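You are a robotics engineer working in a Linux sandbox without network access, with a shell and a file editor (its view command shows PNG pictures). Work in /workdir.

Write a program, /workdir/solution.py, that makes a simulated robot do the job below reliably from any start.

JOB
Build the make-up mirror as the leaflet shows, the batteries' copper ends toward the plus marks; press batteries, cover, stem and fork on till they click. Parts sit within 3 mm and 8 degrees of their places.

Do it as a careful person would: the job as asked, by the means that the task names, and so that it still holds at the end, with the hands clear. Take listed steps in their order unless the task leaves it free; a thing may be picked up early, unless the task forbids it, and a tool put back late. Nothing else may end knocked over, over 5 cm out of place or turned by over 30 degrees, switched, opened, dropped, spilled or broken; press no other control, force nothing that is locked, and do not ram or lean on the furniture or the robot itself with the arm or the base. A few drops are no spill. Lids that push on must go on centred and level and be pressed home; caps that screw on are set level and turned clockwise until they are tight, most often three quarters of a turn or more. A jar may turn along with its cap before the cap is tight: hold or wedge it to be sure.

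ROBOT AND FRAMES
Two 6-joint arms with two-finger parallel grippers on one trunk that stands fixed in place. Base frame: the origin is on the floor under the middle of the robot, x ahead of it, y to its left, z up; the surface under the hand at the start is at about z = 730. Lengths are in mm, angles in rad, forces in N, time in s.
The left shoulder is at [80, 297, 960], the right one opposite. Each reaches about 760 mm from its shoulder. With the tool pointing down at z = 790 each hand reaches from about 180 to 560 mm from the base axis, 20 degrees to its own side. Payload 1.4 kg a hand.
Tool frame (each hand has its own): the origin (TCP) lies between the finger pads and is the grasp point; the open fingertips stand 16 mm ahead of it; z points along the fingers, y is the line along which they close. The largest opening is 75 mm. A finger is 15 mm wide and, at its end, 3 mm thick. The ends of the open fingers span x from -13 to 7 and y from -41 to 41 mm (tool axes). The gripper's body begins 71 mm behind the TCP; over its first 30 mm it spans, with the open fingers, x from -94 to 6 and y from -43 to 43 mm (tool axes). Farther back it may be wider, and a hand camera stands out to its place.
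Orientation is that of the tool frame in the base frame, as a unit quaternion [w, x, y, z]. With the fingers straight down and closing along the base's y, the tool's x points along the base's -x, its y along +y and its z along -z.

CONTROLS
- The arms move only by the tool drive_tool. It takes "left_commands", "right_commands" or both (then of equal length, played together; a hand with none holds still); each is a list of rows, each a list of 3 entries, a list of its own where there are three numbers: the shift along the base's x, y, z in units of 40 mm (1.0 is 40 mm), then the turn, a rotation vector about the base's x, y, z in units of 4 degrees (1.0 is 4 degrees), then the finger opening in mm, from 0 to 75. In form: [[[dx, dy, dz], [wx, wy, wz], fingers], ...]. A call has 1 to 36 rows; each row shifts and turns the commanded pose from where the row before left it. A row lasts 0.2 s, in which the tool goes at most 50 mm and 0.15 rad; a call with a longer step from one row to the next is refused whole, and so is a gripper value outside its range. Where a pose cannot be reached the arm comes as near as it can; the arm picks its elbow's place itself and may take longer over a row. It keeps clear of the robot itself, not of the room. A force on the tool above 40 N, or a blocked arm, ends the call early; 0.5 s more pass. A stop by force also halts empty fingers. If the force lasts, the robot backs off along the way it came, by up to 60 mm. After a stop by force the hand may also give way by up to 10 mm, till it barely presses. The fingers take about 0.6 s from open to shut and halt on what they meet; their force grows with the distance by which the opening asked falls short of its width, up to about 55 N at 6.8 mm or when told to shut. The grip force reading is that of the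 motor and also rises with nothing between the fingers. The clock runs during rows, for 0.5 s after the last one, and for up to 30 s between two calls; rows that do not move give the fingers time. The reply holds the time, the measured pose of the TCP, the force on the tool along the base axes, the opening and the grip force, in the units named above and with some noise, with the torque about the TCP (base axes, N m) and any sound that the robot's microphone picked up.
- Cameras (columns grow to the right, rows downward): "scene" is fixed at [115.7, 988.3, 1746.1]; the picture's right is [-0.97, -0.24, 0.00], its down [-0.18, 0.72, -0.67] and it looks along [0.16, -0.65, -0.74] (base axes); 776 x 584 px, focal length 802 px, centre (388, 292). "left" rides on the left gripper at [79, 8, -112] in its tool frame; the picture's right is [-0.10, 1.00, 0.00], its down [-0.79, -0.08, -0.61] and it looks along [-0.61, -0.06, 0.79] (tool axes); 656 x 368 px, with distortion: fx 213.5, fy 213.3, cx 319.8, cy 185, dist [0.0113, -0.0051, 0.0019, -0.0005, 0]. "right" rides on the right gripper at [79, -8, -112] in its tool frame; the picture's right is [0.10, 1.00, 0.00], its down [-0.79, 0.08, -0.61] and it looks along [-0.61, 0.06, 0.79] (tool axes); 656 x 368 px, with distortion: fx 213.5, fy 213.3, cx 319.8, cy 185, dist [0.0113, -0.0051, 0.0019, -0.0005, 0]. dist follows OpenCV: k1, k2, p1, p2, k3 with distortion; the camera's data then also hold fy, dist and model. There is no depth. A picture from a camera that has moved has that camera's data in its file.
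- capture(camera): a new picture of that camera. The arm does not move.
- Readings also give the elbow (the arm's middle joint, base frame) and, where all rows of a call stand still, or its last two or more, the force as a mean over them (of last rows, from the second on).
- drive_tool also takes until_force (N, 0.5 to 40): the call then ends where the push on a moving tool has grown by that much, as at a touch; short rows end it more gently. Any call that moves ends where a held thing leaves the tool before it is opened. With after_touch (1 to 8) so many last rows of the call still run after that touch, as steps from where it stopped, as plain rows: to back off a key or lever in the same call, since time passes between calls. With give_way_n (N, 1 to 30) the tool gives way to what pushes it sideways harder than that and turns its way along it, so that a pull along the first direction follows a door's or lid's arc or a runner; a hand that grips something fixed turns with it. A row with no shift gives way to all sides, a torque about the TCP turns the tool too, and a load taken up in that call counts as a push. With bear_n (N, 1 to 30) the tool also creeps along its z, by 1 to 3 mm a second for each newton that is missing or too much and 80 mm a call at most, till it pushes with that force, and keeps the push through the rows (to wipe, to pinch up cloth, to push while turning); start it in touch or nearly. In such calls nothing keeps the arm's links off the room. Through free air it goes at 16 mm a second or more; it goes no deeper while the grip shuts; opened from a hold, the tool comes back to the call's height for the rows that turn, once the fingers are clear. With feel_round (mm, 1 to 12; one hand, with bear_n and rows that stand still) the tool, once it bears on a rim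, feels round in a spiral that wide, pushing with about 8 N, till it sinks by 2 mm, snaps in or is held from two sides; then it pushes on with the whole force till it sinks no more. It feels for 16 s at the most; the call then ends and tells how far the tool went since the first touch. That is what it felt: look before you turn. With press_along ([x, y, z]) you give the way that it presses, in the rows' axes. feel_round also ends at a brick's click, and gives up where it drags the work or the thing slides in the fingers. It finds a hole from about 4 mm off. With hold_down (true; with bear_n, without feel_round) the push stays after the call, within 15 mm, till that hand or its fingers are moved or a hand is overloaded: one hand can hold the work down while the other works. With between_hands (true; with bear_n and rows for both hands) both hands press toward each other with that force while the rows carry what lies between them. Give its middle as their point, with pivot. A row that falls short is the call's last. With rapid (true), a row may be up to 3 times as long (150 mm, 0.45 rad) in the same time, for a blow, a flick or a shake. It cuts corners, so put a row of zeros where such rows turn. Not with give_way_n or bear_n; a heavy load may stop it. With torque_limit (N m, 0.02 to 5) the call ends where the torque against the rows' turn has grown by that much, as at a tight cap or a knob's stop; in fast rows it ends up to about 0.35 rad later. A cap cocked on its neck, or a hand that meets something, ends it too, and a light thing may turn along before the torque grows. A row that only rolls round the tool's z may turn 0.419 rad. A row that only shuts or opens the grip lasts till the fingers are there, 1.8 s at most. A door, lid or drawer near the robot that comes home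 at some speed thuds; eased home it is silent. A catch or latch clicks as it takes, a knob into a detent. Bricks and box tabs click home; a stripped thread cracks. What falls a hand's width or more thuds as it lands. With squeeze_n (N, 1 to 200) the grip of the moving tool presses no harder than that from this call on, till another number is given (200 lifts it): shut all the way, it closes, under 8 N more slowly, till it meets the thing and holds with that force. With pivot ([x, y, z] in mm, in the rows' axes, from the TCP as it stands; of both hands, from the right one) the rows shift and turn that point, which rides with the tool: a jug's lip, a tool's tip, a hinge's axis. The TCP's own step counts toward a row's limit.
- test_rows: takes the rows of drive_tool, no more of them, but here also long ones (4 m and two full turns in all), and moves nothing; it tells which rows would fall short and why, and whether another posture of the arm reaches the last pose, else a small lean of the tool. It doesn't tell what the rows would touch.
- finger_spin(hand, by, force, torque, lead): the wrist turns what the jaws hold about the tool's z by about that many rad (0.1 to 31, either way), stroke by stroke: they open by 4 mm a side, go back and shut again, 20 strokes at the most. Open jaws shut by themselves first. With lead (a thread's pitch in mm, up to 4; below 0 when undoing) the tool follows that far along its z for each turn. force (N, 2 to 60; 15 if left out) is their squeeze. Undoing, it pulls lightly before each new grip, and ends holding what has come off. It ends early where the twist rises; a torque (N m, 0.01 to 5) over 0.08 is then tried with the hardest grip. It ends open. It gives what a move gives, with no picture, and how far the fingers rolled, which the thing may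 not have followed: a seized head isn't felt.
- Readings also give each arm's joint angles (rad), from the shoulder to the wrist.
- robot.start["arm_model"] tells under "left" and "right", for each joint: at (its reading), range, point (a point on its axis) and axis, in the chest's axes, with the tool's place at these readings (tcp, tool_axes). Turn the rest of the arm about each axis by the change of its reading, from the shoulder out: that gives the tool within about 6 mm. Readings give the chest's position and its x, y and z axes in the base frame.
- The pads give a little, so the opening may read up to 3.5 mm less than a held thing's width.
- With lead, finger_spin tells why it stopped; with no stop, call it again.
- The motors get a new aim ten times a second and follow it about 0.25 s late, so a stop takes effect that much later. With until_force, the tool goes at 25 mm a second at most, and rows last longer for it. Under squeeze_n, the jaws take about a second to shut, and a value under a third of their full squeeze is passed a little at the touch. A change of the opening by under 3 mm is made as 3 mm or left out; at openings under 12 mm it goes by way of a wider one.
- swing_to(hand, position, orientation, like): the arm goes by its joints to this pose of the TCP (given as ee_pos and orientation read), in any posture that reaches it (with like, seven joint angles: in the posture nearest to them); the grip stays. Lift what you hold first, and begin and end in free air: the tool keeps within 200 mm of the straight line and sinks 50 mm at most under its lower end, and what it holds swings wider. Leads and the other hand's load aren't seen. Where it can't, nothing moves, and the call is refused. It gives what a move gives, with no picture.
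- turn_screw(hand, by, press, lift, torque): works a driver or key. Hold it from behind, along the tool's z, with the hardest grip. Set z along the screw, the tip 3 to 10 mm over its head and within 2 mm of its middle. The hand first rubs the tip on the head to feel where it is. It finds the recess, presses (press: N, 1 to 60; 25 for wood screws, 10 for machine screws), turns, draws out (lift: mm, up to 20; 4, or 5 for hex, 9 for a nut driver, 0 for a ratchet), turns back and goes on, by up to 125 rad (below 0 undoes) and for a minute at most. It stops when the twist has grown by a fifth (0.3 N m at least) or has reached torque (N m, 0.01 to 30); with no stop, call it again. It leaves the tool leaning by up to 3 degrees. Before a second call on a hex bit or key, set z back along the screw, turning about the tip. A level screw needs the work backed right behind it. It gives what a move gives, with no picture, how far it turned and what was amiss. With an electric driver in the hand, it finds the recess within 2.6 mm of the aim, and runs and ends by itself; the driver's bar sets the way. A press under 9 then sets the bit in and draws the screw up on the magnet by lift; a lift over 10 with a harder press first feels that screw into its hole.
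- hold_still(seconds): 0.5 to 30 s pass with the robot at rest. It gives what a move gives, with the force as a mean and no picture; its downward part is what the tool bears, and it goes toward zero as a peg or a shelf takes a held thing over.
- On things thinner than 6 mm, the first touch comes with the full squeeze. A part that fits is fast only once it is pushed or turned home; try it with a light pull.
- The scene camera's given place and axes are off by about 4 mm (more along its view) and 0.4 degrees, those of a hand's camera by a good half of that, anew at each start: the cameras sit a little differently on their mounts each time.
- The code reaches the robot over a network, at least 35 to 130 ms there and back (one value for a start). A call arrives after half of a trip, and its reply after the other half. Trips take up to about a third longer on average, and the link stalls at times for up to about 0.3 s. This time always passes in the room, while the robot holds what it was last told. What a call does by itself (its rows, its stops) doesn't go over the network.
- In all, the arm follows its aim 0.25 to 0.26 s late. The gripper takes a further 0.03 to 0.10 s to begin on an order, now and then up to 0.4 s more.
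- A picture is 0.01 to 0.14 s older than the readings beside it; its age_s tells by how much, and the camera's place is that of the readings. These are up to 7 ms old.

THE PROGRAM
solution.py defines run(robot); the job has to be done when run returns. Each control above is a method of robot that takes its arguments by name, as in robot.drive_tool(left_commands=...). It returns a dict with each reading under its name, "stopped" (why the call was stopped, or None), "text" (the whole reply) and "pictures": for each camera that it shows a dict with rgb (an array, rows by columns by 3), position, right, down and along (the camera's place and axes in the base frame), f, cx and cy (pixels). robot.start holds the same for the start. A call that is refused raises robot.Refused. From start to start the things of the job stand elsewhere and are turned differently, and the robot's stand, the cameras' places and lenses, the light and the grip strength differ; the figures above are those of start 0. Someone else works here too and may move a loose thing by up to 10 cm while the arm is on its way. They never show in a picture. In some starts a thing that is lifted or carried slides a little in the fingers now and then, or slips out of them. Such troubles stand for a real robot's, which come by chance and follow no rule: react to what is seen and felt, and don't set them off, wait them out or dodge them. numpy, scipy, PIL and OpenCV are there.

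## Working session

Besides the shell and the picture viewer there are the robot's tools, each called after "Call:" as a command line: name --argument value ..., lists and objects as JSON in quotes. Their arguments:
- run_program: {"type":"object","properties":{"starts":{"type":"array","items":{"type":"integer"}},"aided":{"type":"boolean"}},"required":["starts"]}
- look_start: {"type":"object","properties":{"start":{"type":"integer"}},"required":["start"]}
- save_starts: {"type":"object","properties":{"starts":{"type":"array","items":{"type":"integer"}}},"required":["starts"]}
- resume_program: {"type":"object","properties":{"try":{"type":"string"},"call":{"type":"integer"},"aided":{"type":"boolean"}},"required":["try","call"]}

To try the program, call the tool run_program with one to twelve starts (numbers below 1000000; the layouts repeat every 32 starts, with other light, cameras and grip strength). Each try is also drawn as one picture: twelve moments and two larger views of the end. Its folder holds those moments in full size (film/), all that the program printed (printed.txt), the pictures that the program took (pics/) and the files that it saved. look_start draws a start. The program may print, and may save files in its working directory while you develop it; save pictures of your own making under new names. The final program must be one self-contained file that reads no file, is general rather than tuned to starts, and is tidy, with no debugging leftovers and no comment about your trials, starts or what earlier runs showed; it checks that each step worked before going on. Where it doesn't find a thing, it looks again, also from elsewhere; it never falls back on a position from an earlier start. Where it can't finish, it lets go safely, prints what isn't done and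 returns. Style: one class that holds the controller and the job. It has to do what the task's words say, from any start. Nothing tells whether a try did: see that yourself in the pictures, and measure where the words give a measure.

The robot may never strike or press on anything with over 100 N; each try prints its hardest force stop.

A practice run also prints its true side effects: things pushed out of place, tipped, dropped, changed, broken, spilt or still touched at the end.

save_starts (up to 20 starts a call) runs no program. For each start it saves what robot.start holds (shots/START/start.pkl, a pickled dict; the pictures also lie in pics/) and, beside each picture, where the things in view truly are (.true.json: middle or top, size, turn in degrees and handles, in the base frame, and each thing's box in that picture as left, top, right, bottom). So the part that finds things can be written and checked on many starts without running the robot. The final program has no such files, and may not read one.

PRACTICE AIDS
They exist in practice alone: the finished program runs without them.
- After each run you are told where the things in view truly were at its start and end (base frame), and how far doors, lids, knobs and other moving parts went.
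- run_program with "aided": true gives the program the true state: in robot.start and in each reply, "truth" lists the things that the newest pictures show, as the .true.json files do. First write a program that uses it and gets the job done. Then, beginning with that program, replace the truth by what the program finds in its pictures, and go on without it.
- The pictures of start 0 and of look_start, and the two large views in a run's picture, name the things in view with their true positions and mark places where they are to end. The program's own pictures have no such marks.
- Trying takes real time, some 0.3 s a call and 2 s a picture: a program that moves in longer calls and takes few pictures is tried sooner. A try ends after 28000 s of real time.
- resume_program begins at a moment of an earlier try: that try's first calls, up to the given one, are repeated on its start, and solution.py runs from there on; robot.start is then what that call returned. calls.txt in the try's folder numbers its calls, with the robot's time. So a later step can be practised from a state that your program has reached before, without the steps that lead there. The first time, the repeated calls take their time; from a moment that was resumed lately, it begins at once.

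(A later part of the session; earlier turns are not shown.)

```bash
cd /workdir && cat src/d_motion.py
```

```text
# What is learnt about the robot and the room as the job goes on, as one vector with its covariance: for each arm the
# error of its foot, of its joints' zeros and of its camera's mount, and a stray error of the joints that fades as they
# move; then how far the board, the base and each part lie from where they were first put down in the model.
FOOT, ZERO, MOUNT, STRAY = ({h: slice(24 * i + 6 * k, 24 * i + 6 * k + 6) for i, h in enumerate(HANDS)} for k in range(4))
PLACE = {name: slice(48 + 6 * i, 54 + 6 * i) for i, name in enumerate(('board', 'base', *PARTS))}
STRAY_SPREAD = np.array([0.08, 0.06, 0.06, 0.11, 0.1, 0.1]) * DEG
ARM_GUESS = np.r_[0, 0, 0, 0, -0.9 * DEG, 0, 0, 0.3 * DEG, np.zeros(16)]
ARM_ROOT = np.diag(np.r_[3, 4, 2, np.array([0.25, 0.4, 0.1, 2.2, 0.4, 0.5, 2.8, 1.6, 2.8]) * DEG,
                         1.7, 1.7, 2.2, [0.2 * DEG] * 3, STRAY_SPREAD])
ARM_ROOT[[0, 2, 5, 6], [9, 9, 6, 5]] = 9.5, -1.8, -2.2 * DEG, 0.5 * DEG

# What keeps each arm from its orders, beside friction, is learnt apart: a standing error of each joint and the weight in the hand.
TRAIL_SPREAD = np.r_[np.array([0.06, 0.2, 0.15, 0.12, 0.1, 0.06]) * DEG, 0]
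TRAIL_NOISE = np.array([0.2, 0.24, 0.3, 0.28, 0.16, 0.18]) * DEG
NUDGES = np.transpose(grid(*[np.array([0, -0.4, 0.4, -0.75, 0.75, -1.2, 1.2]) * DEG] * 6))


def spread(place, angle):
    """A spread for each of a pose's six values, from mm and degrees; each may be one number or three."""
    return np.r_[place + np.zeros(3), angle * np.full(3, DEG)]


# How far a part may slide in the fingers and a tall one slip without falling, in the tool's axes;
# and how far a thing may be shoved and still be followed.
SLIDE, SLIP = spread((4, 0.3, 4), (1, 10, 1)), spread((12, 0.3, 16), (1, 5, 1))
SHOVE = {'board': spread((7, 7, 0), (0, 0, 1.5)), 'base': spread((7, 7, 0), (0, 0, 10)), 'mirror': spread((2, 2, 4), (4, 4, 3)),
         'part': spread((7, 7, 2), (4, 4, 10))}

# How far even a good fit in one picture may be off.
BLUR = {'board': spread(0.4, 0.08), 'base': spread((0.15, 0.15, 0.3), 0.1)}


class Failure(Exception):
    """A step did not work out."""


class MirrorBuilder:
    """The controller and the job."""

    def __init__(self, robot):
        self.robot = robot
        self.reply = robot.start
        self.random = np.random.default_rng(0)
        self.state = np.r_[ARM_GUESS, ARM_GUESS, np.zeros(6 * len(PLACE))]
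        self.doubt = np.zeros((len(self.state),) * 2)
        self.doubt[:24, :24] = self.doubt[24:48, 24:48] = ARM_ROOT @ ARM_ROOT.T
        self.commanded = {h: self.read_pose(h) for h in HANDS}
        self.order = {h: backward(h, self.commanded[h]) for h in HANDS}
        self.trail = {h: np.zeros(7) for h in HANDS}
        self.trail_doubt = {h: np.diag(TRAIL_SPREAD ** 2) for h in HANDS}
        self.last_seen_at = {h: self.motors(h) for h in HANDS}
        self.opening = {h: 75.0 for h in HANDS}
        self.grips = {kind: grips(kind) for kind in ALIKE}
        self.things = {}
        self.lost, self.done, self.adrift = set(), set(), set()
        self.hold, self.taken_at, self.taken_from, self.failed_holds = None, None, None, []
        self.heard_click, self.finishing_tries = False, 0
        self.board_was, self.draws = None, 0
        self.seat_of = {'first battery': ('base', shift(-64, 13, 33)), 'second battery': ('base', shift(-64, -13, 33)),
                        'cover': ('base', shift(-64, 0, 22)), 'dish': ('base', shift(64, 0, 22)), 'stem': ('base', shift(z=22)),
                        'fork': ('stem', shift(z=84)), 'mirror': ('fork', shift(z=88))}
        self.put('stand', 'stand', np.eye(4))
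        self.mount = {}
        for h in HANDS:
            picture = robot.capture(camera=h)['pictures'][h]
            axes = Rotation.from_matrix(np.array([picture[k] for k in ('right', 'down', 'along')]).T)
            self.mount[h] = inverse(self.commanded[h]) @ pose(axes.as_matrix(), picture['position'])

    # ------------------------------------------------------------ where the arms are

    def read_pose(self, hand):
        w, x, y, z = self.reply[hand + '_orientation']
        return pose(Rotation.from_quat([x, y, z, w]).as_matrix(), self.reply[hand + '_ee_pos'])

    def motors(self, hand):
        """The joint readings, refined by the reading of the tool's place, which has more digits."""
        q = joints_from_reading(hand, self.reply[hand + '_joint angles'])
        at = forward(hand, q)[:3, 3]
        J = jacobian(hand, q, at)[:3]
        return q + J.T @ np.linalg.solve(J @ J.T + 2e4 * np.eye(3), self.reply[hand + '_ee_pos'] - at)

    def gap(self, hand):
        return self.reply[hand + '_finger_gap']

    def bent(self, hand):
        """The motors' angles with what the joints give beyond them."""
        q = self.motors(hand)
        return q - flex(STIFFNESS * (self.order[hand] - q) - burden(hand, q))

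    def misreading(self, hand, bent, state=None):
        """How far the joints truly stand beyond such readings."""
        state = self.state if state is None else state
        return warp(hand, bent, state[..., FOOT[hand]]) + state[..., ZERO[hand]] + state[..., STRAY[hand]]

    def posture(self, hand, bent=None, state=None):
        """The true angles of the joints: now, or for other readings and states."""
        bent = self.bent(hand) if bent is None else bent
        return bent + self.misreading(hand, bent, state)

    def reading(self, hand, q, rounds=8):
        """What the joints read in the true postures q."""
        bent = q
        for _ in range(rounds):
            bent = q - self.misreading(hand, within_range(bent))
        return bent

    def leeway(self, hand, q):
        """How far the nearest joint is from its limit, in truth or as read; negative beyond it."""
        room = leeway(q)
        near = (room > -0.1) & (room < 0.3)
        if near.any():
            room[near] = np.minimum(room[near], leeway(self.reading(hand, q[near], 2)))
        return room

    def tool(self, hand):
        return forward(hand, self.posture(hand))

    def eye(self, hand, state=None):
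        """The camera's pose in the tool's frame."""
        return self.mount[hand] @ twist((self.state if state is None else state)[..., MOUNT[hand]])

    # ------------------------------------------------------------ where the things are

    def put(self, name, kind, T, doubt=None, anchor=None, frame=None):
        """Starts afresh on a thing's pose, with a doubt as for looseness. It rides on its anchor, a hand or a thing."""
        self.things[name] = Record(kind=kind, anchor=anchor, home=inverse(self.where(anchor)) @ T)
        if name in PLACE:
            at = PLACE[name]
            self.state[at] = self.doubt[at, :] = self.doubt[:, at] = 0
            self.loosen(name, doubt, frame)

    def looseness(self, name, doubt, frame=None):
        """The covariance of a thing's moving by about so much along and about the axes of a frame, or the room's at its middle."""
        T = self.where(name)
        frame = shift(*middle_of(self.things[name].kind, T)) if frame is None else frame
        root = untwist(inverse(T) @ frame @ twist(np.diag(doubt) * 1e-3) @ inverse(frame) @ T).T * 1e3
        return root @ root.T

    def loosen(self, name, doubt, frame=None):
        self.doubt[PLACE[name], PLACE[name]] += self.looseness(name, doubt, frame)

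    def reckon_moved(self, name, R):
        """Takes a thing to be turned, or shifted a little, by R in its own frame from how it was known."""
        at, axes = PLACE[name], np.kron(np.eye(2), R[:3, :3])
        self.things[name].home = self.things[name].home @ R
        self.state[at], self.doubt[at] = self.state[at] @ axes, axes.T @ self.doubt[at]
        self.doubt[:, at] = self.doubt[:, at] @ axes

    def where(self, name, state=None, bents=None):
        """The pose in the room of a thing or of a hand's tool: as known now, or for other states and readings."""
        state = self.state if state is None else state
        if name is None:
            return np.eye(4)
        if name in HANDS:
            return forward(name, self.posture(name, bents and bents[name], state))
        return self.where(self.things[name].anchor, state, bents) @ self.on_anchor(name, state)

    def on_anchor(self, name, state=None):
        home = self.things[name].home
        return home @ twist((self.state if state is None else state)[..., PLACE[name]]) if name in PLACE else home

    def held(self, hand):
        """The name of what the hand holds, or None."""
        return next((name for name, thing in self.things.items() if thing.anchor == hand), None)

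    def in_hand(self, name):
        return name in map(self.held, HANDS)

    def known(self, name):
        """Whether a thing's place is known, and that of all it rides on."""
        return name not in self.things or name not in self.lost and self.known(self.things[name].anchor)

    def scenery(self, *but):
        """The shapes and poses of the things that are not in a hand, by name."""
        return {name: (SHAPES[t.kind], self.where(name)) for name, t in self.things.items() if t.anchor not in HANDS and name not in but}

    def floor(self, *but):
        """The relief of all things whose place is known."""
        return relief([thing for name, thing in self.scenery(*but).items() if self.known(name)])

    # ------------------------------------------------------------ keeping clear

    def load(self, hand):
        """The balls that ride on the tool: the hand's own, and points on what it holds."""
        name = self.held(hand)
        if name is None:
            return hand_balls(hand, self.opening[hand])
        return np.vstack([hand_balls(hand, self.gap(hand)), surface_balls(self.things[name].kind, self.on_anchor(name))])

    def clearance(self, hand, q, on_tool=None, scenery=None, alone=False, cap=35.0, give=0.0):
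        """For each posture, how far the arm is from the table and the board (lowered by give), from the things,
        from its own shoulder and, unless alone, from the other arm."""
        on_tool = self.load(hand) if on_tool is None else on_tool
        centres, radii = arm_balls(hand, q, on_tool)
        least = np.minimum((centres[..., 2] - radii).min(-1) - TABLE + give, cap)
        for name, (shape, T) in (self.scenery() if scenery is None else scenery).items():
            T = shift(z=-give) @ T if name == 'board' else T
            corners = carry(T, shape.corners)
            near = ((centres > corners.min(0) - cap - radii[:, None]) & (centres < corners.max(0) + cap + radii[:, None])).all(-1)
            i, j = np.nonzero(near & (np.arange(len(radii)) > 0))
            local = carry(inverse(T), centres[i, j])
            near = np.maximum(local - shape.high, shape.low - local).max(1) - radii[j] < least[i]
            np.minimum.at(least, i[near], distance(shape, local[near]) - radii[j[near]])
        close = fenced(centres, radii) < least + 25
        if close.any():
            least[close] = np.minimum(least[close], fenced(*arm_balls(hand, self.reading(hand, q[close], 1), on_tool)))
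        few = np.flatnonzero((radii > 12) | (np.arange(len(radii)) % 7 == 0))
        low, outer = few[few < len(ARM_BALLS[1])], few[few >= len(ARM_BALLS[1]) + len(ARM_BALLS[2])]
        apart = norm(centres[:, low, None] - centres[:, None, outer]) - radii[low, None] - radii[outer]
        least = np.minimum(least, np.where(apart < 0, apart, cap).min((1, 2)))
        if not alone:
            other = other_hand(hand)
            theirs, their_radii = arm_balls(other, self.posture(other), self.load(other))
            for k in np.flatnonzero((their_radii > 12) | (np.arange(len(theirs)) % 7 == 0)):
                least = np.minimum(least, (norm(centres[:, few] - theirs[k]) - radii[few]).min(-1) - their_radii[k] - 25)
        return least

    def between(self, hand, a, b, step=35.0):
        """Postures from a (left out) to b, such that the tool goes at most about so far from one to the next."""
        T = forward(hand, a + np.linspace(0, 1, 13)[:, None] * (b - a))
        d = untwist(inverse(T[:-1]) @ T[1:])
        count = int(np.ceil(max(norm(d[:, :3]).max(), norm(d[:, 3:]).max() * 320, 0.01) * 12 / step))
        return a + np.linspace(0, 1, count + 1)[1:, None] * (b - a)

    def route(self, hand, goal, tries=50):
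        """Postures by way of which the arm gets to the goal with room to spare, or None. Ways are grown from both ends."""
        on_tool, scenery, margin = self.load(hand), self.scenery(), 28.0
        ends = np.array([self.posture(hand), goal])
        room, tips = self.clearance(hand, ends), forward(hand, ends)[:, :3, 3]

        def roomy(q):
            away = norm(forward(hand, q)[:, None, :3, 3] - tips)
            return self.clearance(hand, q, on_tool, scenery) >= np.minimum(margin, (room - 2 + margin / 140 * away).min(1))

        def free(a, b):
            path = self.between(hand, a, b, 20)
            return roomy(path[::-4]).all() and roomy(path).all()

        def shortened(way):
            k = next(k for k in range(len(way) - 1, 0, -1) if k == 1 or free(way[0], way[k]))
            return [way[k]] + (shortened(way[k:]) if k < len(way) - 1 else [])

        if room[1] < 0 or self.leeway(hand, ends)[1] < -0.12:
            return None
        if free(*ends):
            return [goal]
        trees = [[ends[0]]], [[ends[1]]]
        for attempt in range(tries):
            side = attempt % 2
            way = trees[side][self.random.integers(len(trees[side]))]
            T, by = forward(hand, way[-1]), self.random.uniform(0, 1, (3, 40))
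            vias = np.vstack([backward(hand, shift(z=120 * by[0]) @ T @ shift(z=-80 * by[1])),
                              way[-1] + by[0, :, None] * (HIGH - way[-1]) * (0, 1, 1, 0, 0, 0)
                              + 0.4 * by[2, :, None] * self.random.normal(size=(40, 6))])
            vias = np.clip(vias, LOWEST, HIGHEST)
            merit = self.clearance(hand, vias, on_tool, scenery, cap=90.0) - 15 * (norm(vias - way[-1]) + norm(vias - ends[1 - side]))
            via = next((v for v in vias[np.argsort(-merit)[:48:6]] if free(way[-1], v)), None)
            if via is not None:
                trees[side].append(way + [via])
                for other in sorted(trees[1 - side], key=lambda w: -forward(hand, w[-1])[2, 3] + 50 * norm(w[-1] - via))[:4]:
                    if free(via, other[-1]):
                        return shortened((way + [via] + other[::-1])[::1 - 2 * side])
            if attempt > 8:
                margin = max(8.0, margin - 0.8)
        return None

    # ------------------------------------------------------------ moving

    def send(self, hand, orders, opening=None, rest=1, **options):
        """Sends these angles to the motors, one set a row, and on the way a new opening; tells whether all rows ran."""
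        if hand in self.adrift:
            self.take_over(hand)
        rows = []
        for k, goal in enumerate(list(orders) + [None] * rest):
            if opening is not None and k >= len(orders) // 3:
                self.opening[hand] = float(np.clip(opening, 0, 75))
            goal = self.order[hand] if goal is None else within_range(goal)
            for q in self.between(hand, self.order[hand], goal, 45):
                T, last = forward(hand, q), self.commanded[hand]
                turned = Rotation.from_matrix(T[:3, :3] @ last[:3, :3].T).as_rotvec()
                rows.append([((T[:3, 3] - last[:3, 3]) / 40).tolist(), (turned / (4 * DEG)).tolist(), self.opening[hand]])
                self.order[hand], self.commanded[hand] = q, T
        for k in range(0, len(rows), 36):
            self.reply = self.robot.drive_tool(**{hand + '_commands': rows[k:k + 36]}, **options)
            self.heard_click |= 'snap' in self.reply['text']
            if self.reply['stopped'] or 'short by' in self.reply['text']:
                for each in HANDS if self.reply['stopped'] else [hand]:
                    self.adrift.add(each)
                    self.take_over(each)
                if self.held(hand):
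                    self.check_grip(self.held(hand))
                return False
        return True

    def take_over(self, hand):
        """After rows that did not run as told, makes the pose that the tool has now its commanded one."""
        self.commanded[hand], self.order[hand] = self.read_pose(hand), backward(hand, self.read_pose(hand))
        with suppress(self.robot.Refused):
            self.reply = self.robot.swing_to(hand=hand, position=self.reply[hand + '_ee_pos'],
                                             orientation=self.reply[hand + '_orientation'], like=self.reply[hand + '_joint angles'])
            self.adrift.discard(hand)

    def leaning(self, hand, q, point):
        """How far the motors have to be told beyond the posture q for the point to push down with one newton."""
        return -jacobian(hand, q, point)[2] / STIFFNESS

    def trailing(self, hand, q):
        """The matrix that turns what is learnt of an arm into how far its joints stay behind their orders in the posture q."""
        name = self.held(hand)
        load = middle_of(self.things[name].kind, forward(hand, q) @ self.on_anchor(name)) if name else None
        return np.c_[np.eye(6), -self.leaning(hand, q, load) if name else np.zeros(6)]

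    def order_for(self, hand, q, heading):
        """What the motors have to be told for the joints to come to rest at q, each from the side that its heading gives."""
        torques = burden(hand, q)
        lag = (FRICTION + LOAD_FRICTION * np.abs(torques)) * heading + self.trailing(hand, q) @ self.trail[hand]
        return self.reading(hand, q) + flex(STIFFNESS * lag - torques) + lag

    def follow(self, hand, path, opening=None, free=False, **options):
        """Follows the postures of a path. If it runs slowly through free air, it teaches how the joints trail."""
        start = turned = last = self.posture(hand)
        heading, orders = np.zeros(6), []
        for q in path:
            moves = np.abs(q - last) > 0.15 * DEG
            turned = np.where(moves & (np.sign(q - last) != heading), last, turned)
            heading, last = np.where(moves, np.sign(q - last), heading), np.where(moves, q, last)
            orders.append(self.order_for(hand, np.where(heading, q, start), heading))
        if not self.send(hand, orders, opening, **options):
            raise Failure('the %s arm was held up' % hand)
        now, doubt = self.posture(hand), self.trail_doubt[hand]
        doubt += np.diag(np.square(TRAIL_SPREAD)) * min(0.01 + 0.3 * norm(now - start), 0.3)
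        ran = free & ((now - turned) * heading > 0.25 * DEG) & ((last - turned) * heading > 0.5 * DEG)
        H, error = self.trailing(hand, now)[ran], (path[-1] - now)[ran]
        cover = H @ doubt @ H.T + np.diag(TRAIL_NOISE[ran] ** 2)
        gain, limit = doubt @ H.T @ np.linalg.inv(cover), 2.5 * np.sqrt(np.diag(cover))
        self.trail[hand] += gain @ np.clip(error, -limit, limit)
        doubt -= gain @ H @ doubt

    def line(self, hand, start, goal, step):
        """The postures on the tool's straight way from one pose (left out) to another."""
        d = untwist(inverse(start) @ goal)
        count = int(max(norm(d[:3]), 200 * norm(d[3:])) / step) + 1
        return backward(hand, start @ twist(np.linspace(0, 1, count + 1)[1:, None] * d))

    def glide(self, hand, T, step=5.0, free=True, **options):
        self.follow(hand, self.line(hand, self.tool(hand), T, step), free=free, **options)

    def trim(self, hand, goal, frame, within):
        """Corrects the tool's pose until the origin of a frame in the room, carried along from the goal, is within so much
        along its axes. A joint that moves at all jumps, so only those are moved that are worth their scatter."""
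        for _ in range(4):
            q, now = self.posture(hand), self.tool(hand) @ inverse(goal) @ frame
            error = untwist(inverse(now) @ frame) / spread(within, 2)
            if norm(error[:3]) < 1:
                break
            J = np.kron(np.eye(2), frame[:3, :3].T) @ jacobian(hand, q, now[:3, 3]) / spread(within, 2)[:, None]
            costs = norm(NUDGES @ J.T - error) ** 2 + (NUDGES != 0) @ (norm(J.T) * TRAIL_NOISE) ** 2
            self.follow(hand, [q + 1.15 * NUDGES[np.argmin(costs)]])

    def reach(self, hand, goal, opening=None, tries=50):
        """Moves an arm to a posture if there is a free way; tells whether there was."""
        way = self.route(hand, goal, tries)
        if way:
            stops = [self.posture(hand)] + way
            path = np.vstack(stops[:1] + [self.between(hand, a, b, 18 if self.held(hand) else 35) for a, b in zip(stops, way)])
            self.follow(hand, np.vstack([path[1:-1], self.between(hand, path[-2], goal, 12)]), opening)
        return bool(way)

    def travel(self, hand, goal, opening=None):
        """Moves an arm to a posture, with the other taken out of its way."""
        self.park(other_hand(hand))
        if not self.reach(hand, goal, opening, 60):
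            raise Failure('no free way for the %s arm' % hand)

    def park(self, hand):
        """Takes an arm out of the other's way."""
        goal = HIGH + (0.75 if hand == 'left' else -0.75, 0, 0, 0, 0, 0)
        if np.abs(self.posture(hand) - goal).max() > 0.1:
            self.reach(hand, goal)
```

```bash
cd /workdir && cat src/e_look.py src/f_plan.py
```

```text
    # ------------------------------------------------------------ looking

    def outlook(self, hand, **picture):
        """A view from where the hand is now."""
        view = Record(hand=hand, bents={h: self.bent(h) for h in HANDS}, gaps={h: self.gap(h) for h in HANDS}, **picture)
        self.aim(view)
        return view

    def snap(self, hand):
        return self.outlook(hand, **develop(self.robot.capture(camera=hand)['pictures'][hand]))

    def camera(self, view, state):
        return self.where(view.hand, state, view.bents) @ self.eye(view.hand, state)

    def aim(self, *views):
        """Works out where views were taken from and what stood in their way."""
        for view in views:
            view.camera = self.camera(view, self.state)
            view.screens = [(h, finger_shape(view.gaps[h]), self.where(h, None, view.bents), 2.0) for h in HANDS]
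            view.screens += [(name, SHAPES[t.kind], self.where(name, None, view.bents), 1.0 if t.anchor in HANDS else -0.5)
                             for name, t in self.things.items() if t.kind in SCREENING and self.known(name)]
            other = other_hand(view.hand)
            centres, radii = arm_balls(other, self.posture(other, view.bents[other]), hand_balls(other, 0))
            view.balls = np.c_[centres, radii][radii > 10]

    def learn(self, view, name):
        """Fits a thing in a view and corrects all that is known by it. Tells whether it is there; None if it is hidden."""
        kind, anchor, held = self.things[name].kind, self.things[name].anchor, self.in_hand(name)
        states = self.state + np.vstack([np.zeros(len(self.state)), 1e-4 * np.eye(len(self.state))])
        M = inverse(self.camera(view, states)) @ self.where(name, states, view.bents)
        H = untwist(inverse(M[0]) @ M[1:]).T / 1e-4
        own = H[:, PLACE[name]]
        cover = H @ self.doubt @ H.T + np.diag(BLUR.get(name, spread(0.2, 0.25)) ** 2)
        terms = [(view, name, SHAPES[kind], M[0], np.eye(4))]
        fit, upset = register(terms, cover, self.random), np.zeros((6, 6))
        if fit.support < 25:
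            return None
        if fit.score < 1.35 * LEAST_SCORE[kind]:
            wider = register(terms, 4 * cover, self.random)
            fit = wider if wider.merit > fit.merit + 2 else fit
        if name not in self.done and (name != 'board' or fit.score < 1.35 * LEAST_SCORE[kind]):
            moved = self.looseness(name, SLIDE, self.tool(anchor)) if held else self.looseness(name, SHOVE.get(name, SHOVE['part']))
            wider = register(terms, cover + own @ moved @ own.T, self.random)
            fit, upset = (wider, moved) if wider.merit > fit.merit + (3 if name in PARTS else 7) else (fit, upset)
        if held and name in TALL and fit.score < 2 * LEAST_SCORE[kind]:
            moved = self.looseness(name, SLIP, self.tool(anchor))
            wider = register(terms, cover + own @ moved @ own.T, self.random)
            fit, upset = (wider, moved) if wider.merit > fit.merit + 2 else (fit, upset)
        if fit.score < LEAST_SCORE[kind]:
            return False
        cover += own @ upset @ own.T
        self.doubt[PLACE[name], PLACE[name]] += upset
        gain = self.doubt @ H.T @ np.linalg.inv(cover)
        self.state += gain @ untwist(fit.pose)
        self.doubt -= gain @ (cover - np.linalg.inv(np.linalg.inv(cover) + 0.5 * fit.information)) @ gain.T
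        self.doubt = (self.doubt + self.doubt.T) / 2
        if kind in ROUND and name not in self.done:
            self.reckon_moved(name, roll_shown(view, kind, M[0] @ fit.pose))
        self.aim(view)
        return True

    def absorb(self, view, *names):
        """Learns from the board, the base and the named parts in a view that was taken after the arms had moved on."""
        for hand in HANDS:
            at, moved = STRAY[hand], norm(view.bents[hand] - self.last_seen_at[hand])
            if moved > 0.002:
                kept = 0.92 * np.exp(-moved / 0.6)
                self.last_seen_at[hand] = view.bents[hand]
                self.state[at] *= kept
                self.doubt[at, :] *= kept
                self.doubt[:, at] *= kept
                self.doubt[at, at] += (1 - kept ** 2) * np.diag(STRAY_SPREAD ** 2)
        self.aim(view)
        view.shows = {name: self.learn(view, name) for name in dict.fromkeys(('board', 'base', *names))
                      if name in self.things and self.known(name)}

    def look(self, hand, *names):
        view = self.snap(hand)
        self.absorb(view, *names)
        return view

    def viewpoints(self, hand, target, near, far, lowest=40 * DEG, highest=90 * DEG, wide=0.4, count=6000):
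        """Random postures in which the camera has the target in the part of its picture that the fingers leave free."""
        draw = self.random.uniform
        toward = turn(2, draw(0, 2 * PI, count)) @ turn(1, PI / 2 + np.arcsin(draw(np.sin(lowest), np.sin(highest), count)))
        cameras = shift(*target) @ toward @ turn(2, draw(0, 2 * PI, count)) @ shift(z=-draw(near, far, count))
        cameras = cameras @ turn(0, -draw(0.15, 0.45, count)) @ turn(1, draw(-wide, wide, count))
        q = backward(hand, cameras @ inverse(self.eye(hand)))
        ok = self.leeway(hand, q) > 0.05
        return q[ok], cameras[ok]

    def first_free(self, hand, q, cost, margin=30.0, **options):
        """The cheapest of the postures that has room around it, or None."""
        order = np.argsort(cost)
        for k in range(0, min(len(order), 600), 60):
            chunk = order[k:k + 60]
            free = chunk[self.clearance(hand, q[chunk], **options) >= margin]
            if len(free):
                return q[free[0]]
        return None

    def watch(self, hand, name, points, near, far, lowest, highest, unlike=()):
        """Brings a camera to where it shows the points of a thing, from another side than the given eyes; tells whether it could."""
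        target = points.mean(0)
        q, cameras = self.viewpoints(hand, target, near, far, lowest, highest, 0.65, 12000)
        rays = cameras[:, :3, 3] - target
        cost = 0.004 * norm(rays) + 0.15 * norm(q - self.posture(hand))
        for eye in unlike:
            cost += 1.5 * (unit(rays) @ unit(eye - target)) ** 2
        order = np.argsort(cost + self.random.exponential(0.5, len(cost)))[:900]
        order = order[self.clearance(hand, q[order]) >= 25][:60]
        view = self.outlook(hand)
        view.screens = [screen for screen in view.screens if screen[0] != hand]
        for k in order:
            view.camera = cameras[k]
            local = carry(inverse(view.camera), points)
            framed = (np.abs(local[:, :2] / local[:, 2:] + (0, 0.2)) < (1.3, 0.62)).all(1)
            cost[k] += 3 * (1 - (framed & unscreened(view, local, name)).mean())
        return any(self.reach(hand, q[k], None if self.held(hand) else 0, tries)
                   for k, tries in zip(order[np.argsort(cost[order])], (12, 12, 50, 50)))

    # ------------------------------------------------------------ the survey

    def survey(self):
        """Finds the board, learns the errors of both arms from views of it, and returns those views."""
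        self.put('parts', 'unseen parts', np.eye(4))
        self.put('leaflet', 'unseen leaflet', np.eye(4))
        views = []
        for hand, side in zip(HANDS, (1, -1)):
            self.travel(hand, backward(hand, shift(310, 120 * side, 960) @ turn(1, PI)), opening=0)
            views.append(self.snap(hand))
        self.put('board', 'board', find_board(views), spread((25, 25, 0), (0, 0, 6)))
        for view in views:
            self.absorb(view)
        board = self.where('board')
        self.put('base', 'base', board @ shift(0, 20), spread((1.5, 1.5, 0), (0, 0, 0.5)), 'board')
        self.put('fittings', 'fittings', board, anchor='board')
        self.put('rack', 'rack', board @ RACK, anchor='board')
        self.put('mirror', 'mirror', board @ RACKED, spread(1, 1.5), 'board')
        return views + self.sweep()

    def sweep(self):
        """Views of the whole board, each hand's from postures as unlike as may be."""
        views = []
        for hand, side in zip(HANDS[::-1], (1, -1)):
            self.park(other_hand(hand))
            taken = [self.posture(hand)]
            for along in (0, 110, 220, 290, 220, 110, 0):
                target = carry(self.where('board'), np.array([[along * side, 0, 0]]))[0]
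                q, _ = self.viewpoints(hand, target, 280, 380, 48 * DEG)
                novelty = norm((q[:, None] - np.array(taken)) * (1, 1, 1, 1, 1, 0.6)).min(1)
                goal = self.first_free(hand, q, -np.minimum(novelty, 1.2) + 0.15 * norm(q - taken[-1]))
                if goal is not None and self.reach(hand, goal, None if self.held(hand) else 0, 12):
                    views.append(self.look(hand))
                    taken.append(goal)
        return views

    def peer(self, views):
        """The views, and some more of the stretches of the board that they show worst."""
        views = list(views)
        points = carry(self.where('board'), level(steps(-345, 345, 15), steps(-165, 195, 15)) + (0, 0, 10))
        worth = np.all([distance(shape, carry(inverse(T), points)) > 8 for shape, T in self.scenery('parts').values()], 0) * 1.0
        for _ in range(3):
            lack = worth * ramp(plan(views, points, [WHITE])[1], 1.5, 0.3)
            worst = cv2.blur(lack, (6, 6), borderType=cv2.BORDER_CONSTANT)
            if worst.max() < 0.2:
                break
            near = (norm(points - points.reshape(-1, 3)[worst.argmax()]) < 70) & (lack > 0.1)
            hand = self.nearer_hand(points[near].mean(0))
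            if self.watch(hand, None, points[near], 180, 380, 25 * DEG, 90 * DEG, [views[-1].camera[:3, 3]]):
                views.append(self.look(hand))
            worth[near] *= 0.7
        return views

    def spot(self, views, name, around=None, reach=0):
        """Seeks a part or the base in views and notes where it lies; tells whether it showed."""
        kind = PARTS.get(name, name)
        self.aim(*views)
        board = self.where('board')
        known = [board @ RACKED] * (name == 'mirror') + ([self.where(name)] if name in self.things else [])
        floors = [relief([(SHAPES['board'], board)])]
        if name in self.things and name in PARTS:
            floors.append(cv2.erode(self.floor(name), np.ones((5, 5))))
        fits = [fit for heights in floors if views for fit in seek(views, board, heights, name, kind, self.random, around, reach, known)]
        best = max(fits, key=lambda fit: fit.merit, default=None)
        if best is None or best.score < 0.9 * LEAST_SCORE[kind]:
            return False
        self.put(name, kind, best.pose, spread((2.5, 2.5, 1.5), 3) * ((1, 1, 0, 0, 0, 1) if name == 'base' else 1), 'board')
        self.lost.discard(name)
        return True

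    def nearer_hand(self, point):
        """The hand that is best placed to look at a point; the other is taken out of its way."""
        near, far = sorted(HANDS, key=lambda h: norm(point - SHOULDER[h]) + 1000 * bool(self.held(h)))
        self.park(far)
        return near

    def inspect(self, name, *others):
        """Takes two close looks at a part from different sides; tells whether one of them showed it."""
        points, views = surface_balls(PARTS[name], self.where(name))[:, :3], []
        hand = self.nearer_hand(points.mean(0))
        for _ in range(2):
            if self.watch(hand, name, points[::1 + len(points) // 30], 160, 280, 20 * DEG, 70 * DEG, [v.camera[:3, 3] for v in views]):
                views.append(self.look(hand, *others, name))
        return any(view.shows[name] for view in views)

    def find(self, name, around=None):
        """Looks for a part or the base: near a point or where it was last, and then all over the board."""
        self.lost.add(name)
        if around is None and name in self.things:
            around = middle_of(self.things[name].kind, self.where(name))
        if around is not None:
            points, views = np.r_[around[:2], BOARD + 15] + np.vstack([circle(r, 0, 8) for r in (35, 90)]), []
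            hand = self.nearer_hand(around)
            for _ in range(3):
                if self.watch(hand, name, points, 270, 370, 45 * DEG, 90 * DEG, [v.camera[:3, 3] for v in views]):
                    views.append(self.look(hand))
            if self.spot(views, name, around, 135):
                return
        if not self.spot(self.peer(self.sweep()), name):
            raise Failure('the %s was not found' % name)

    def take_stock(self, views):
        """Finds the leaflet and the loose parts in the views."""
        self.board_was = self.where('board')
        self.aim(*views)
        self.put('leaflet', 'leaflet', find_leaflet(views, self.board_was, self.random))
        views = self.peer(views)
        for name in ('fork', 'stem', 'dish', 'cover', 'first battery', 'second battery'):
            if not self.spot(views, name):
                self.lost.add(name)
        del self.things['parts']

    # ------------------------------------------------------------ planning

    def seats(self, name):
        """The poses in which a part sits right."""
        on, place = self.seat_of[name]
        return self.where(on) @ place @ ALIKE[PARTS[name]]

    def strain(self, hand, tools, lift):
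        """A cost for tool poses, by their tilt and by the joints' leeway there, when lifted and when drawn back."""
        back, slack = (25, 0.075) if self.held(hand) else (BACK, 0.04)
        stops = np.stack([tools, shift(z=lift) @ tools, tools @ shift(z=-back)])
        room = self.leeway(hand, backward(hand, stops)).min(0) + slack
        tilt = np.arccos(np.clip(-tools[..., 2, 2], -1, 1))
        return np.where(room > 0, 0.8 * tilt ** 2 + 0.06 / (np.abs(room) + 0.04), np.inf)

    def crowding(self, hand, tools, openings, lift, scenery):
        """A cost for tool poses by how near they bring the empty hand to the things around. Its body strays more than its fingers."""
        room, body_room = np.full(len(tools), 9.0), np.full(len(tools), 12.0)
        for opening in np.unique(openings):
            balls = hand_balls(hand, opening)
            for stop in (*tools @ shift(z=-steps(0, BACK, 15))[:, None], shift(z=lift) @ tools):
                i = (openings == opening) & (room > 1)
                q = backward(hand, stop[i])
                room[i] = np.minimum(room[i], self.clearance(hand, q, balls, scenery, True, 9.0, 4.0))
                body_room[i] = np.minimum(body_room[i], self.clearance(hand, q, balls[balls[:, 3] > 0], scenery, True, 12.0, 4.0))
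        return np.where(room > 1, 4 / np.maximum(room, 1) - 4 / 9 + 0.2 * (12 - body_room), np.inf)

    def sunk(self, name, tools, openings):
        """How far the tools have to be drawn back from a part so that the open fingertips stay just off the ground."""
        x, side, out = grid((-3, 7), (-1, 1), (0, 2.5))
        tips = np.stack(np.broadcast_arrays(x, side * (openings[..., None] / 2 + out), 16.0), -1)
        tips = carry(tools, tips)
        short = (ground(self.floor(name), tips) + 0.6 - tips[..., 2]).max(-1)
        return np.maximum(short, 0) / np.maximum(-tools[..., 2, 2], 0.2)

    def cheapest(self, hand, tools, openings, costs, lift, scenery):
        """Of each row of tool poses the cheapest that has room: its cost with strain and crowding, and its column."""
        tries = np.full(costs.shape, np.inf)
        ok = np.isfinite(costs)
        tries[ok] = costs[ok] + in_batches(lambda batch: self.strain(hand, batch, lift), tools[ok])
        best, columns = np.full(len(tools), np.inf), np.zeros(len(tools), int)
        for rank, column in enumerate(np.argsort(tries, 1).T[:30]):
            if rank >= 8 and np.isfinite(best).sum() >= min(len(best), 10):
                break
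            bounds = tries[np.arange(len(column)), column]
            i = np.flatnonzero(bounds < np.minimum(best - 0.3, best.min() + 2.5))
            j = column[i]
            total = bounds[i] + self.crowding(hand, tools[i, j], openings[i, j], lift, scenery)
            columns[i], best[i] = np.where(total < best[i], j, columns[i]), np.minimum(total, best[i])
        return best, columns

    def picks(self, hand, name, T, holds, slants=None):
        """The ways to take a part that has the pose T: holds with their costs, and the tool's pose and opening for each.
        With slants, the fingers may also come at it aslant, so that it turns to them as they shut."""
        kind = PARTS[name]
        roll, yaw, shy, more = grid(*(slants or (0, 0)), (0, 2.5) if slants else 0, HANDLING[kind].take * np.array([1, 0.6, 0.35]))
        depths, openings = holds['depth'][:, None], np.minimum(holds['width'][:, None] + np.rint(more), 75)
        pinched = holds['pose'][:, None] @ shift(z=depths)
        if slants is SLANTS['mirror']:
            pinched = pose((turn(2, yaw * DEG) @ pinched)[..., :3, :3], pinched[..., :3, 3])
            tools = T @ turn(0, roll * DEG - np.clip(np.arctan2(*T[2, 1:3]), -0.2, 0.2)) @ pinched @ shift(z=-depths)
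        else:
            tools = T @ pinched @ turn(0, roll * DEG) @ turn(2, yaw * DEG) @ shift(z=-depths)
        back = np.maximum(self.sunk(name, tools, openings), shy)
        tools = tools @ shift(z=-back)
        costs = holds['cost'][:, None] + 0.07 * np.hypot(roll, yaw) + 1.2 * (1 - more / more.max())
        costs = costs + (kind == 'mirror') * np.maximum(np.abs(yaw) - 3, 0) ** 2 / 4
        costs += 0.1 * shy + 0.15 * np.maximum(depths + back - 11, 0) ** 2
        eyes = (tools @ shift(z=-BACK / 2) @ self.eye(hand))[..., :3, 3]
        costs += 1.5 * screened(SHAPES['stand'], eyes.reshape(-1, 3), middle_of(kind, T), 8.0).reshape(costs.shape)
        for failed in self.failed_holds:
            costs += 2.0 * (failed.hand == hand) * (norm(untwist(inverse(failed.tool) @ tools) / spread(15, 25)) < 1)
        scenery = self.scenery(name)
        if kind != 'dish':
            scenery[name] = SHAPES[kind], T
        costs, j = self.cheapest(hand, tools, openings, np.where(depths + back < 14, costs, np.inf), HANDLING[kind].frees, scenery)
        i = np.flatnonzero(np.isfinite(costs))
        holds = holds[i]
        holds['cost'], holds['pose'] = costs[i], holds['pose'] @ shift(z=-back[i, j[i]])
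        return Record(hand=hand, holds=holds, tools=tools[i, j[i]], openings=openings[i, j[i]])

    def placings(self, hand, name, places, holds, seated):
        """For each hold, the cost of letting the part go at the best of the places, and which place that is."""
        how = HANDLING[PARTS[name]]
        tools = shift(z=2.5 * bool(self.held(hand))) @ places[None] @ holds['pose'][:, None]
        openings = np.minimum(holds['width'] + how.leave, 75)[:, None] + np.zeros(len(places))
        fine = holds['seats'][:, None] if seated else self.sunk(name, tools, openings) < 0.8
        if seated:
            awkward = 1.5 * ramp((tools @ self.eye(hand))[..., 2, 2], -0.5, 0)
        else:
            awkward = 8 * norm(untwist(inverse(places[0]) @ places)[:, 3:])
        if seated and name in MISHOLDS and not self.held(hand):
            for in_part, in_tool in MISHOLDS[name]:
                awkward += np.isinf(self.strain(hand, places[None] @ in_part @ holds['pose'][:, None] @ in_tool, how.rim))
        return self.cheapest(hand, tools, openings, np.where(fine, holds['cost'][:, None] + awkward, np.inf),
                             how.rim + HOVER if seated else HOVER, self.scenery(name))

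    def spots(self, name, count=600):
        """Poses in which the part can be set down on the board, away from all else."""
        kind, draw = PARTS[name], self.random.uniform
        rests = np.array([rest for rest, _ in RESTS[kind]])[self.random.integers(len(RESTS[kind]), size=count)]
        if kind in ('battery', 'stem'):
            rolls = turn(0, draw(-1, 1, count) * (0.9 if kind == 'battery' else PI) * (np.abs(rests[:, 2, 3]) > 1))
            rests = shift(z=rests[:, 2, 3]) @ rolls @ shift(z=-rests[:, 2, 3]) @ rests
        spots = self.where('board') @ shift(draw(-290, 290, count), draw(-125, 125, count)) @ turn(2, draw(0, 2 * PI, count)) @ rests
        points = carry(spots, surface_balls(kind, np.eye(4))[:, :3])
        free = (np.abs(carry(inverse(self.where('board')), points)[..., :2]) < (320, 140)).all((1, 2))
        for shape, T in self.scenery(name, 'board').values():
            free[free] = distance(shape, carry(inverse(T), points[free])).min(1) > 18
        return spots[free]

    def best_move(self, name, starts, places, seated):
        moves = [Record(cost=np.inf)]
        for start in starts:
            if len(start.holds):
                costs, where = self.placings(start.hand, name, places, start.holds, seated)
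                k = np.argmin(costs)
                moves.append(Record(cost=costs[k], hand=start.hand, hold=start.holds[k], tool=start.tools[k], opening=start.openings[k],
                                    goal=places[where[k]], seated=seated))
        return min(moves, key=lambda m: m.cost)

    def best_detour(self, name, starts):
        """The best move to a spot from which the part is easier to seat."""
        grips, spots, ends = self.grips[PARTS[name]], self.spots(name), {}
        for hand in HANDS:
            costs = self.placings(hand, name, self.seats(name), grips, True)[0]
            ends[hand] = grips[np.isfinite(costs)]
            ends[hand]['cost'] = costs[np.isfinite(costs)]

        def guess(hand, holds):
            holds = holds[np.argsort(holds['cost'] + self.random.exponential(3.0, len(holds)))[:120]]
            tools = spots[:, None] @ holds['pose']
            costs = self.strain(hand, tools, HOVER) + holds['cost'] + 3.0 * (self.sunk(name, tools, holds['width'] + 10) > 1.5)
            return costs.min(1, initial=99.0)

        guesses = np.min([guess(s.hand, s.holds) for s in starts], 0) + np.min([guess(h, ends[h]) for h in HANDS], 0)
        moves = [Record(cost=np.inf)]
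        for spot in spots[np.argsort(guesses)[:8]]:
            moves.append(self.best_move(name, starts, tipped(PARTS[name], spot), False))
            moves[-1].cost += DETOUR + min(self.picks(h, name, spot, ends[h]).holds['cost'].min(initial=30.0)
                                           for h in HANDS if len(ends[h]))
        return min(moves, key=lambda m: m.cost)

    def plan_move(self, name):
        """The best next move of a part: with which hand and hold, and whether to its seat or to a spot on the way there."""
        kind, holder = PARTS[name], self.things[name].anchor
        best = Record(cost=np.inf)
        if kind == 'battery' and holder not in HANDS:
            self.reckon_moved(name, turn(0, -np.arctan2(*self.where(name)[2, 1:3])))
        for slants in (None, SLANTS[kind]):
            if holder in HANDS:
                holds = np.array([self.hold])
                holds['pose'], holds['cost'] = inverse(self.on_anchor(name)), 0
                starts = [Record(hand=holder, holds=holds, tools=[None], openings=[None])]
            else:
                starts = [self.picks(h, name, self.where(name), self.grips[kind], slants) for h in HANDS]
            best = min(best, self.best_move(name, starts, self.seats(name), True), key=lambda m: m.cost)
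            if best.cost > DETOUR + 1.2 and kind != 'mirror' and any(len(s.holds) for s in starts):
                best = min(best, self.best_detour(name, starts), key=lambda m: m.cost)
            if best.cost < 6:
                break
        return best

    def board_gone(self):
        """How far the board's middle is from where it was found."""
        return norm((self.where('board') - self.board_was)[:2, 3])

    def best_swing(self, name, cost):
        """By how many degrees the board's end is best swung nearer, if moving a part would cost so much as it lies."""
        racked = norm((self.where('mirror') - self.where('board') @ RACKED)[:3, 3]) < 8
        aboard = (np.abs(middle_of(PARTS[name], inverse(self.where('board')) @ self.where(name))[:2]) < (340, 160)).all()
        spent = self.draws > 2 or self.board_gone() > MOST_DRAWN - 14
        if cost < (3.5 if name == 'mirror' else HOPELESS) or spent or not (racked and aboard):
            return 0
        home, costs = self.things['board'].home, {0: cost}
        for swing in (3, 5, 7, 8):
            self.things['board'].home = home @ swung(swing)
            costs[swing] = self.plan_move(name).cost + 1.2 + 0.2 * swing
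        self.things['board'].home = home
        return min(costs, key=costs.get)
```

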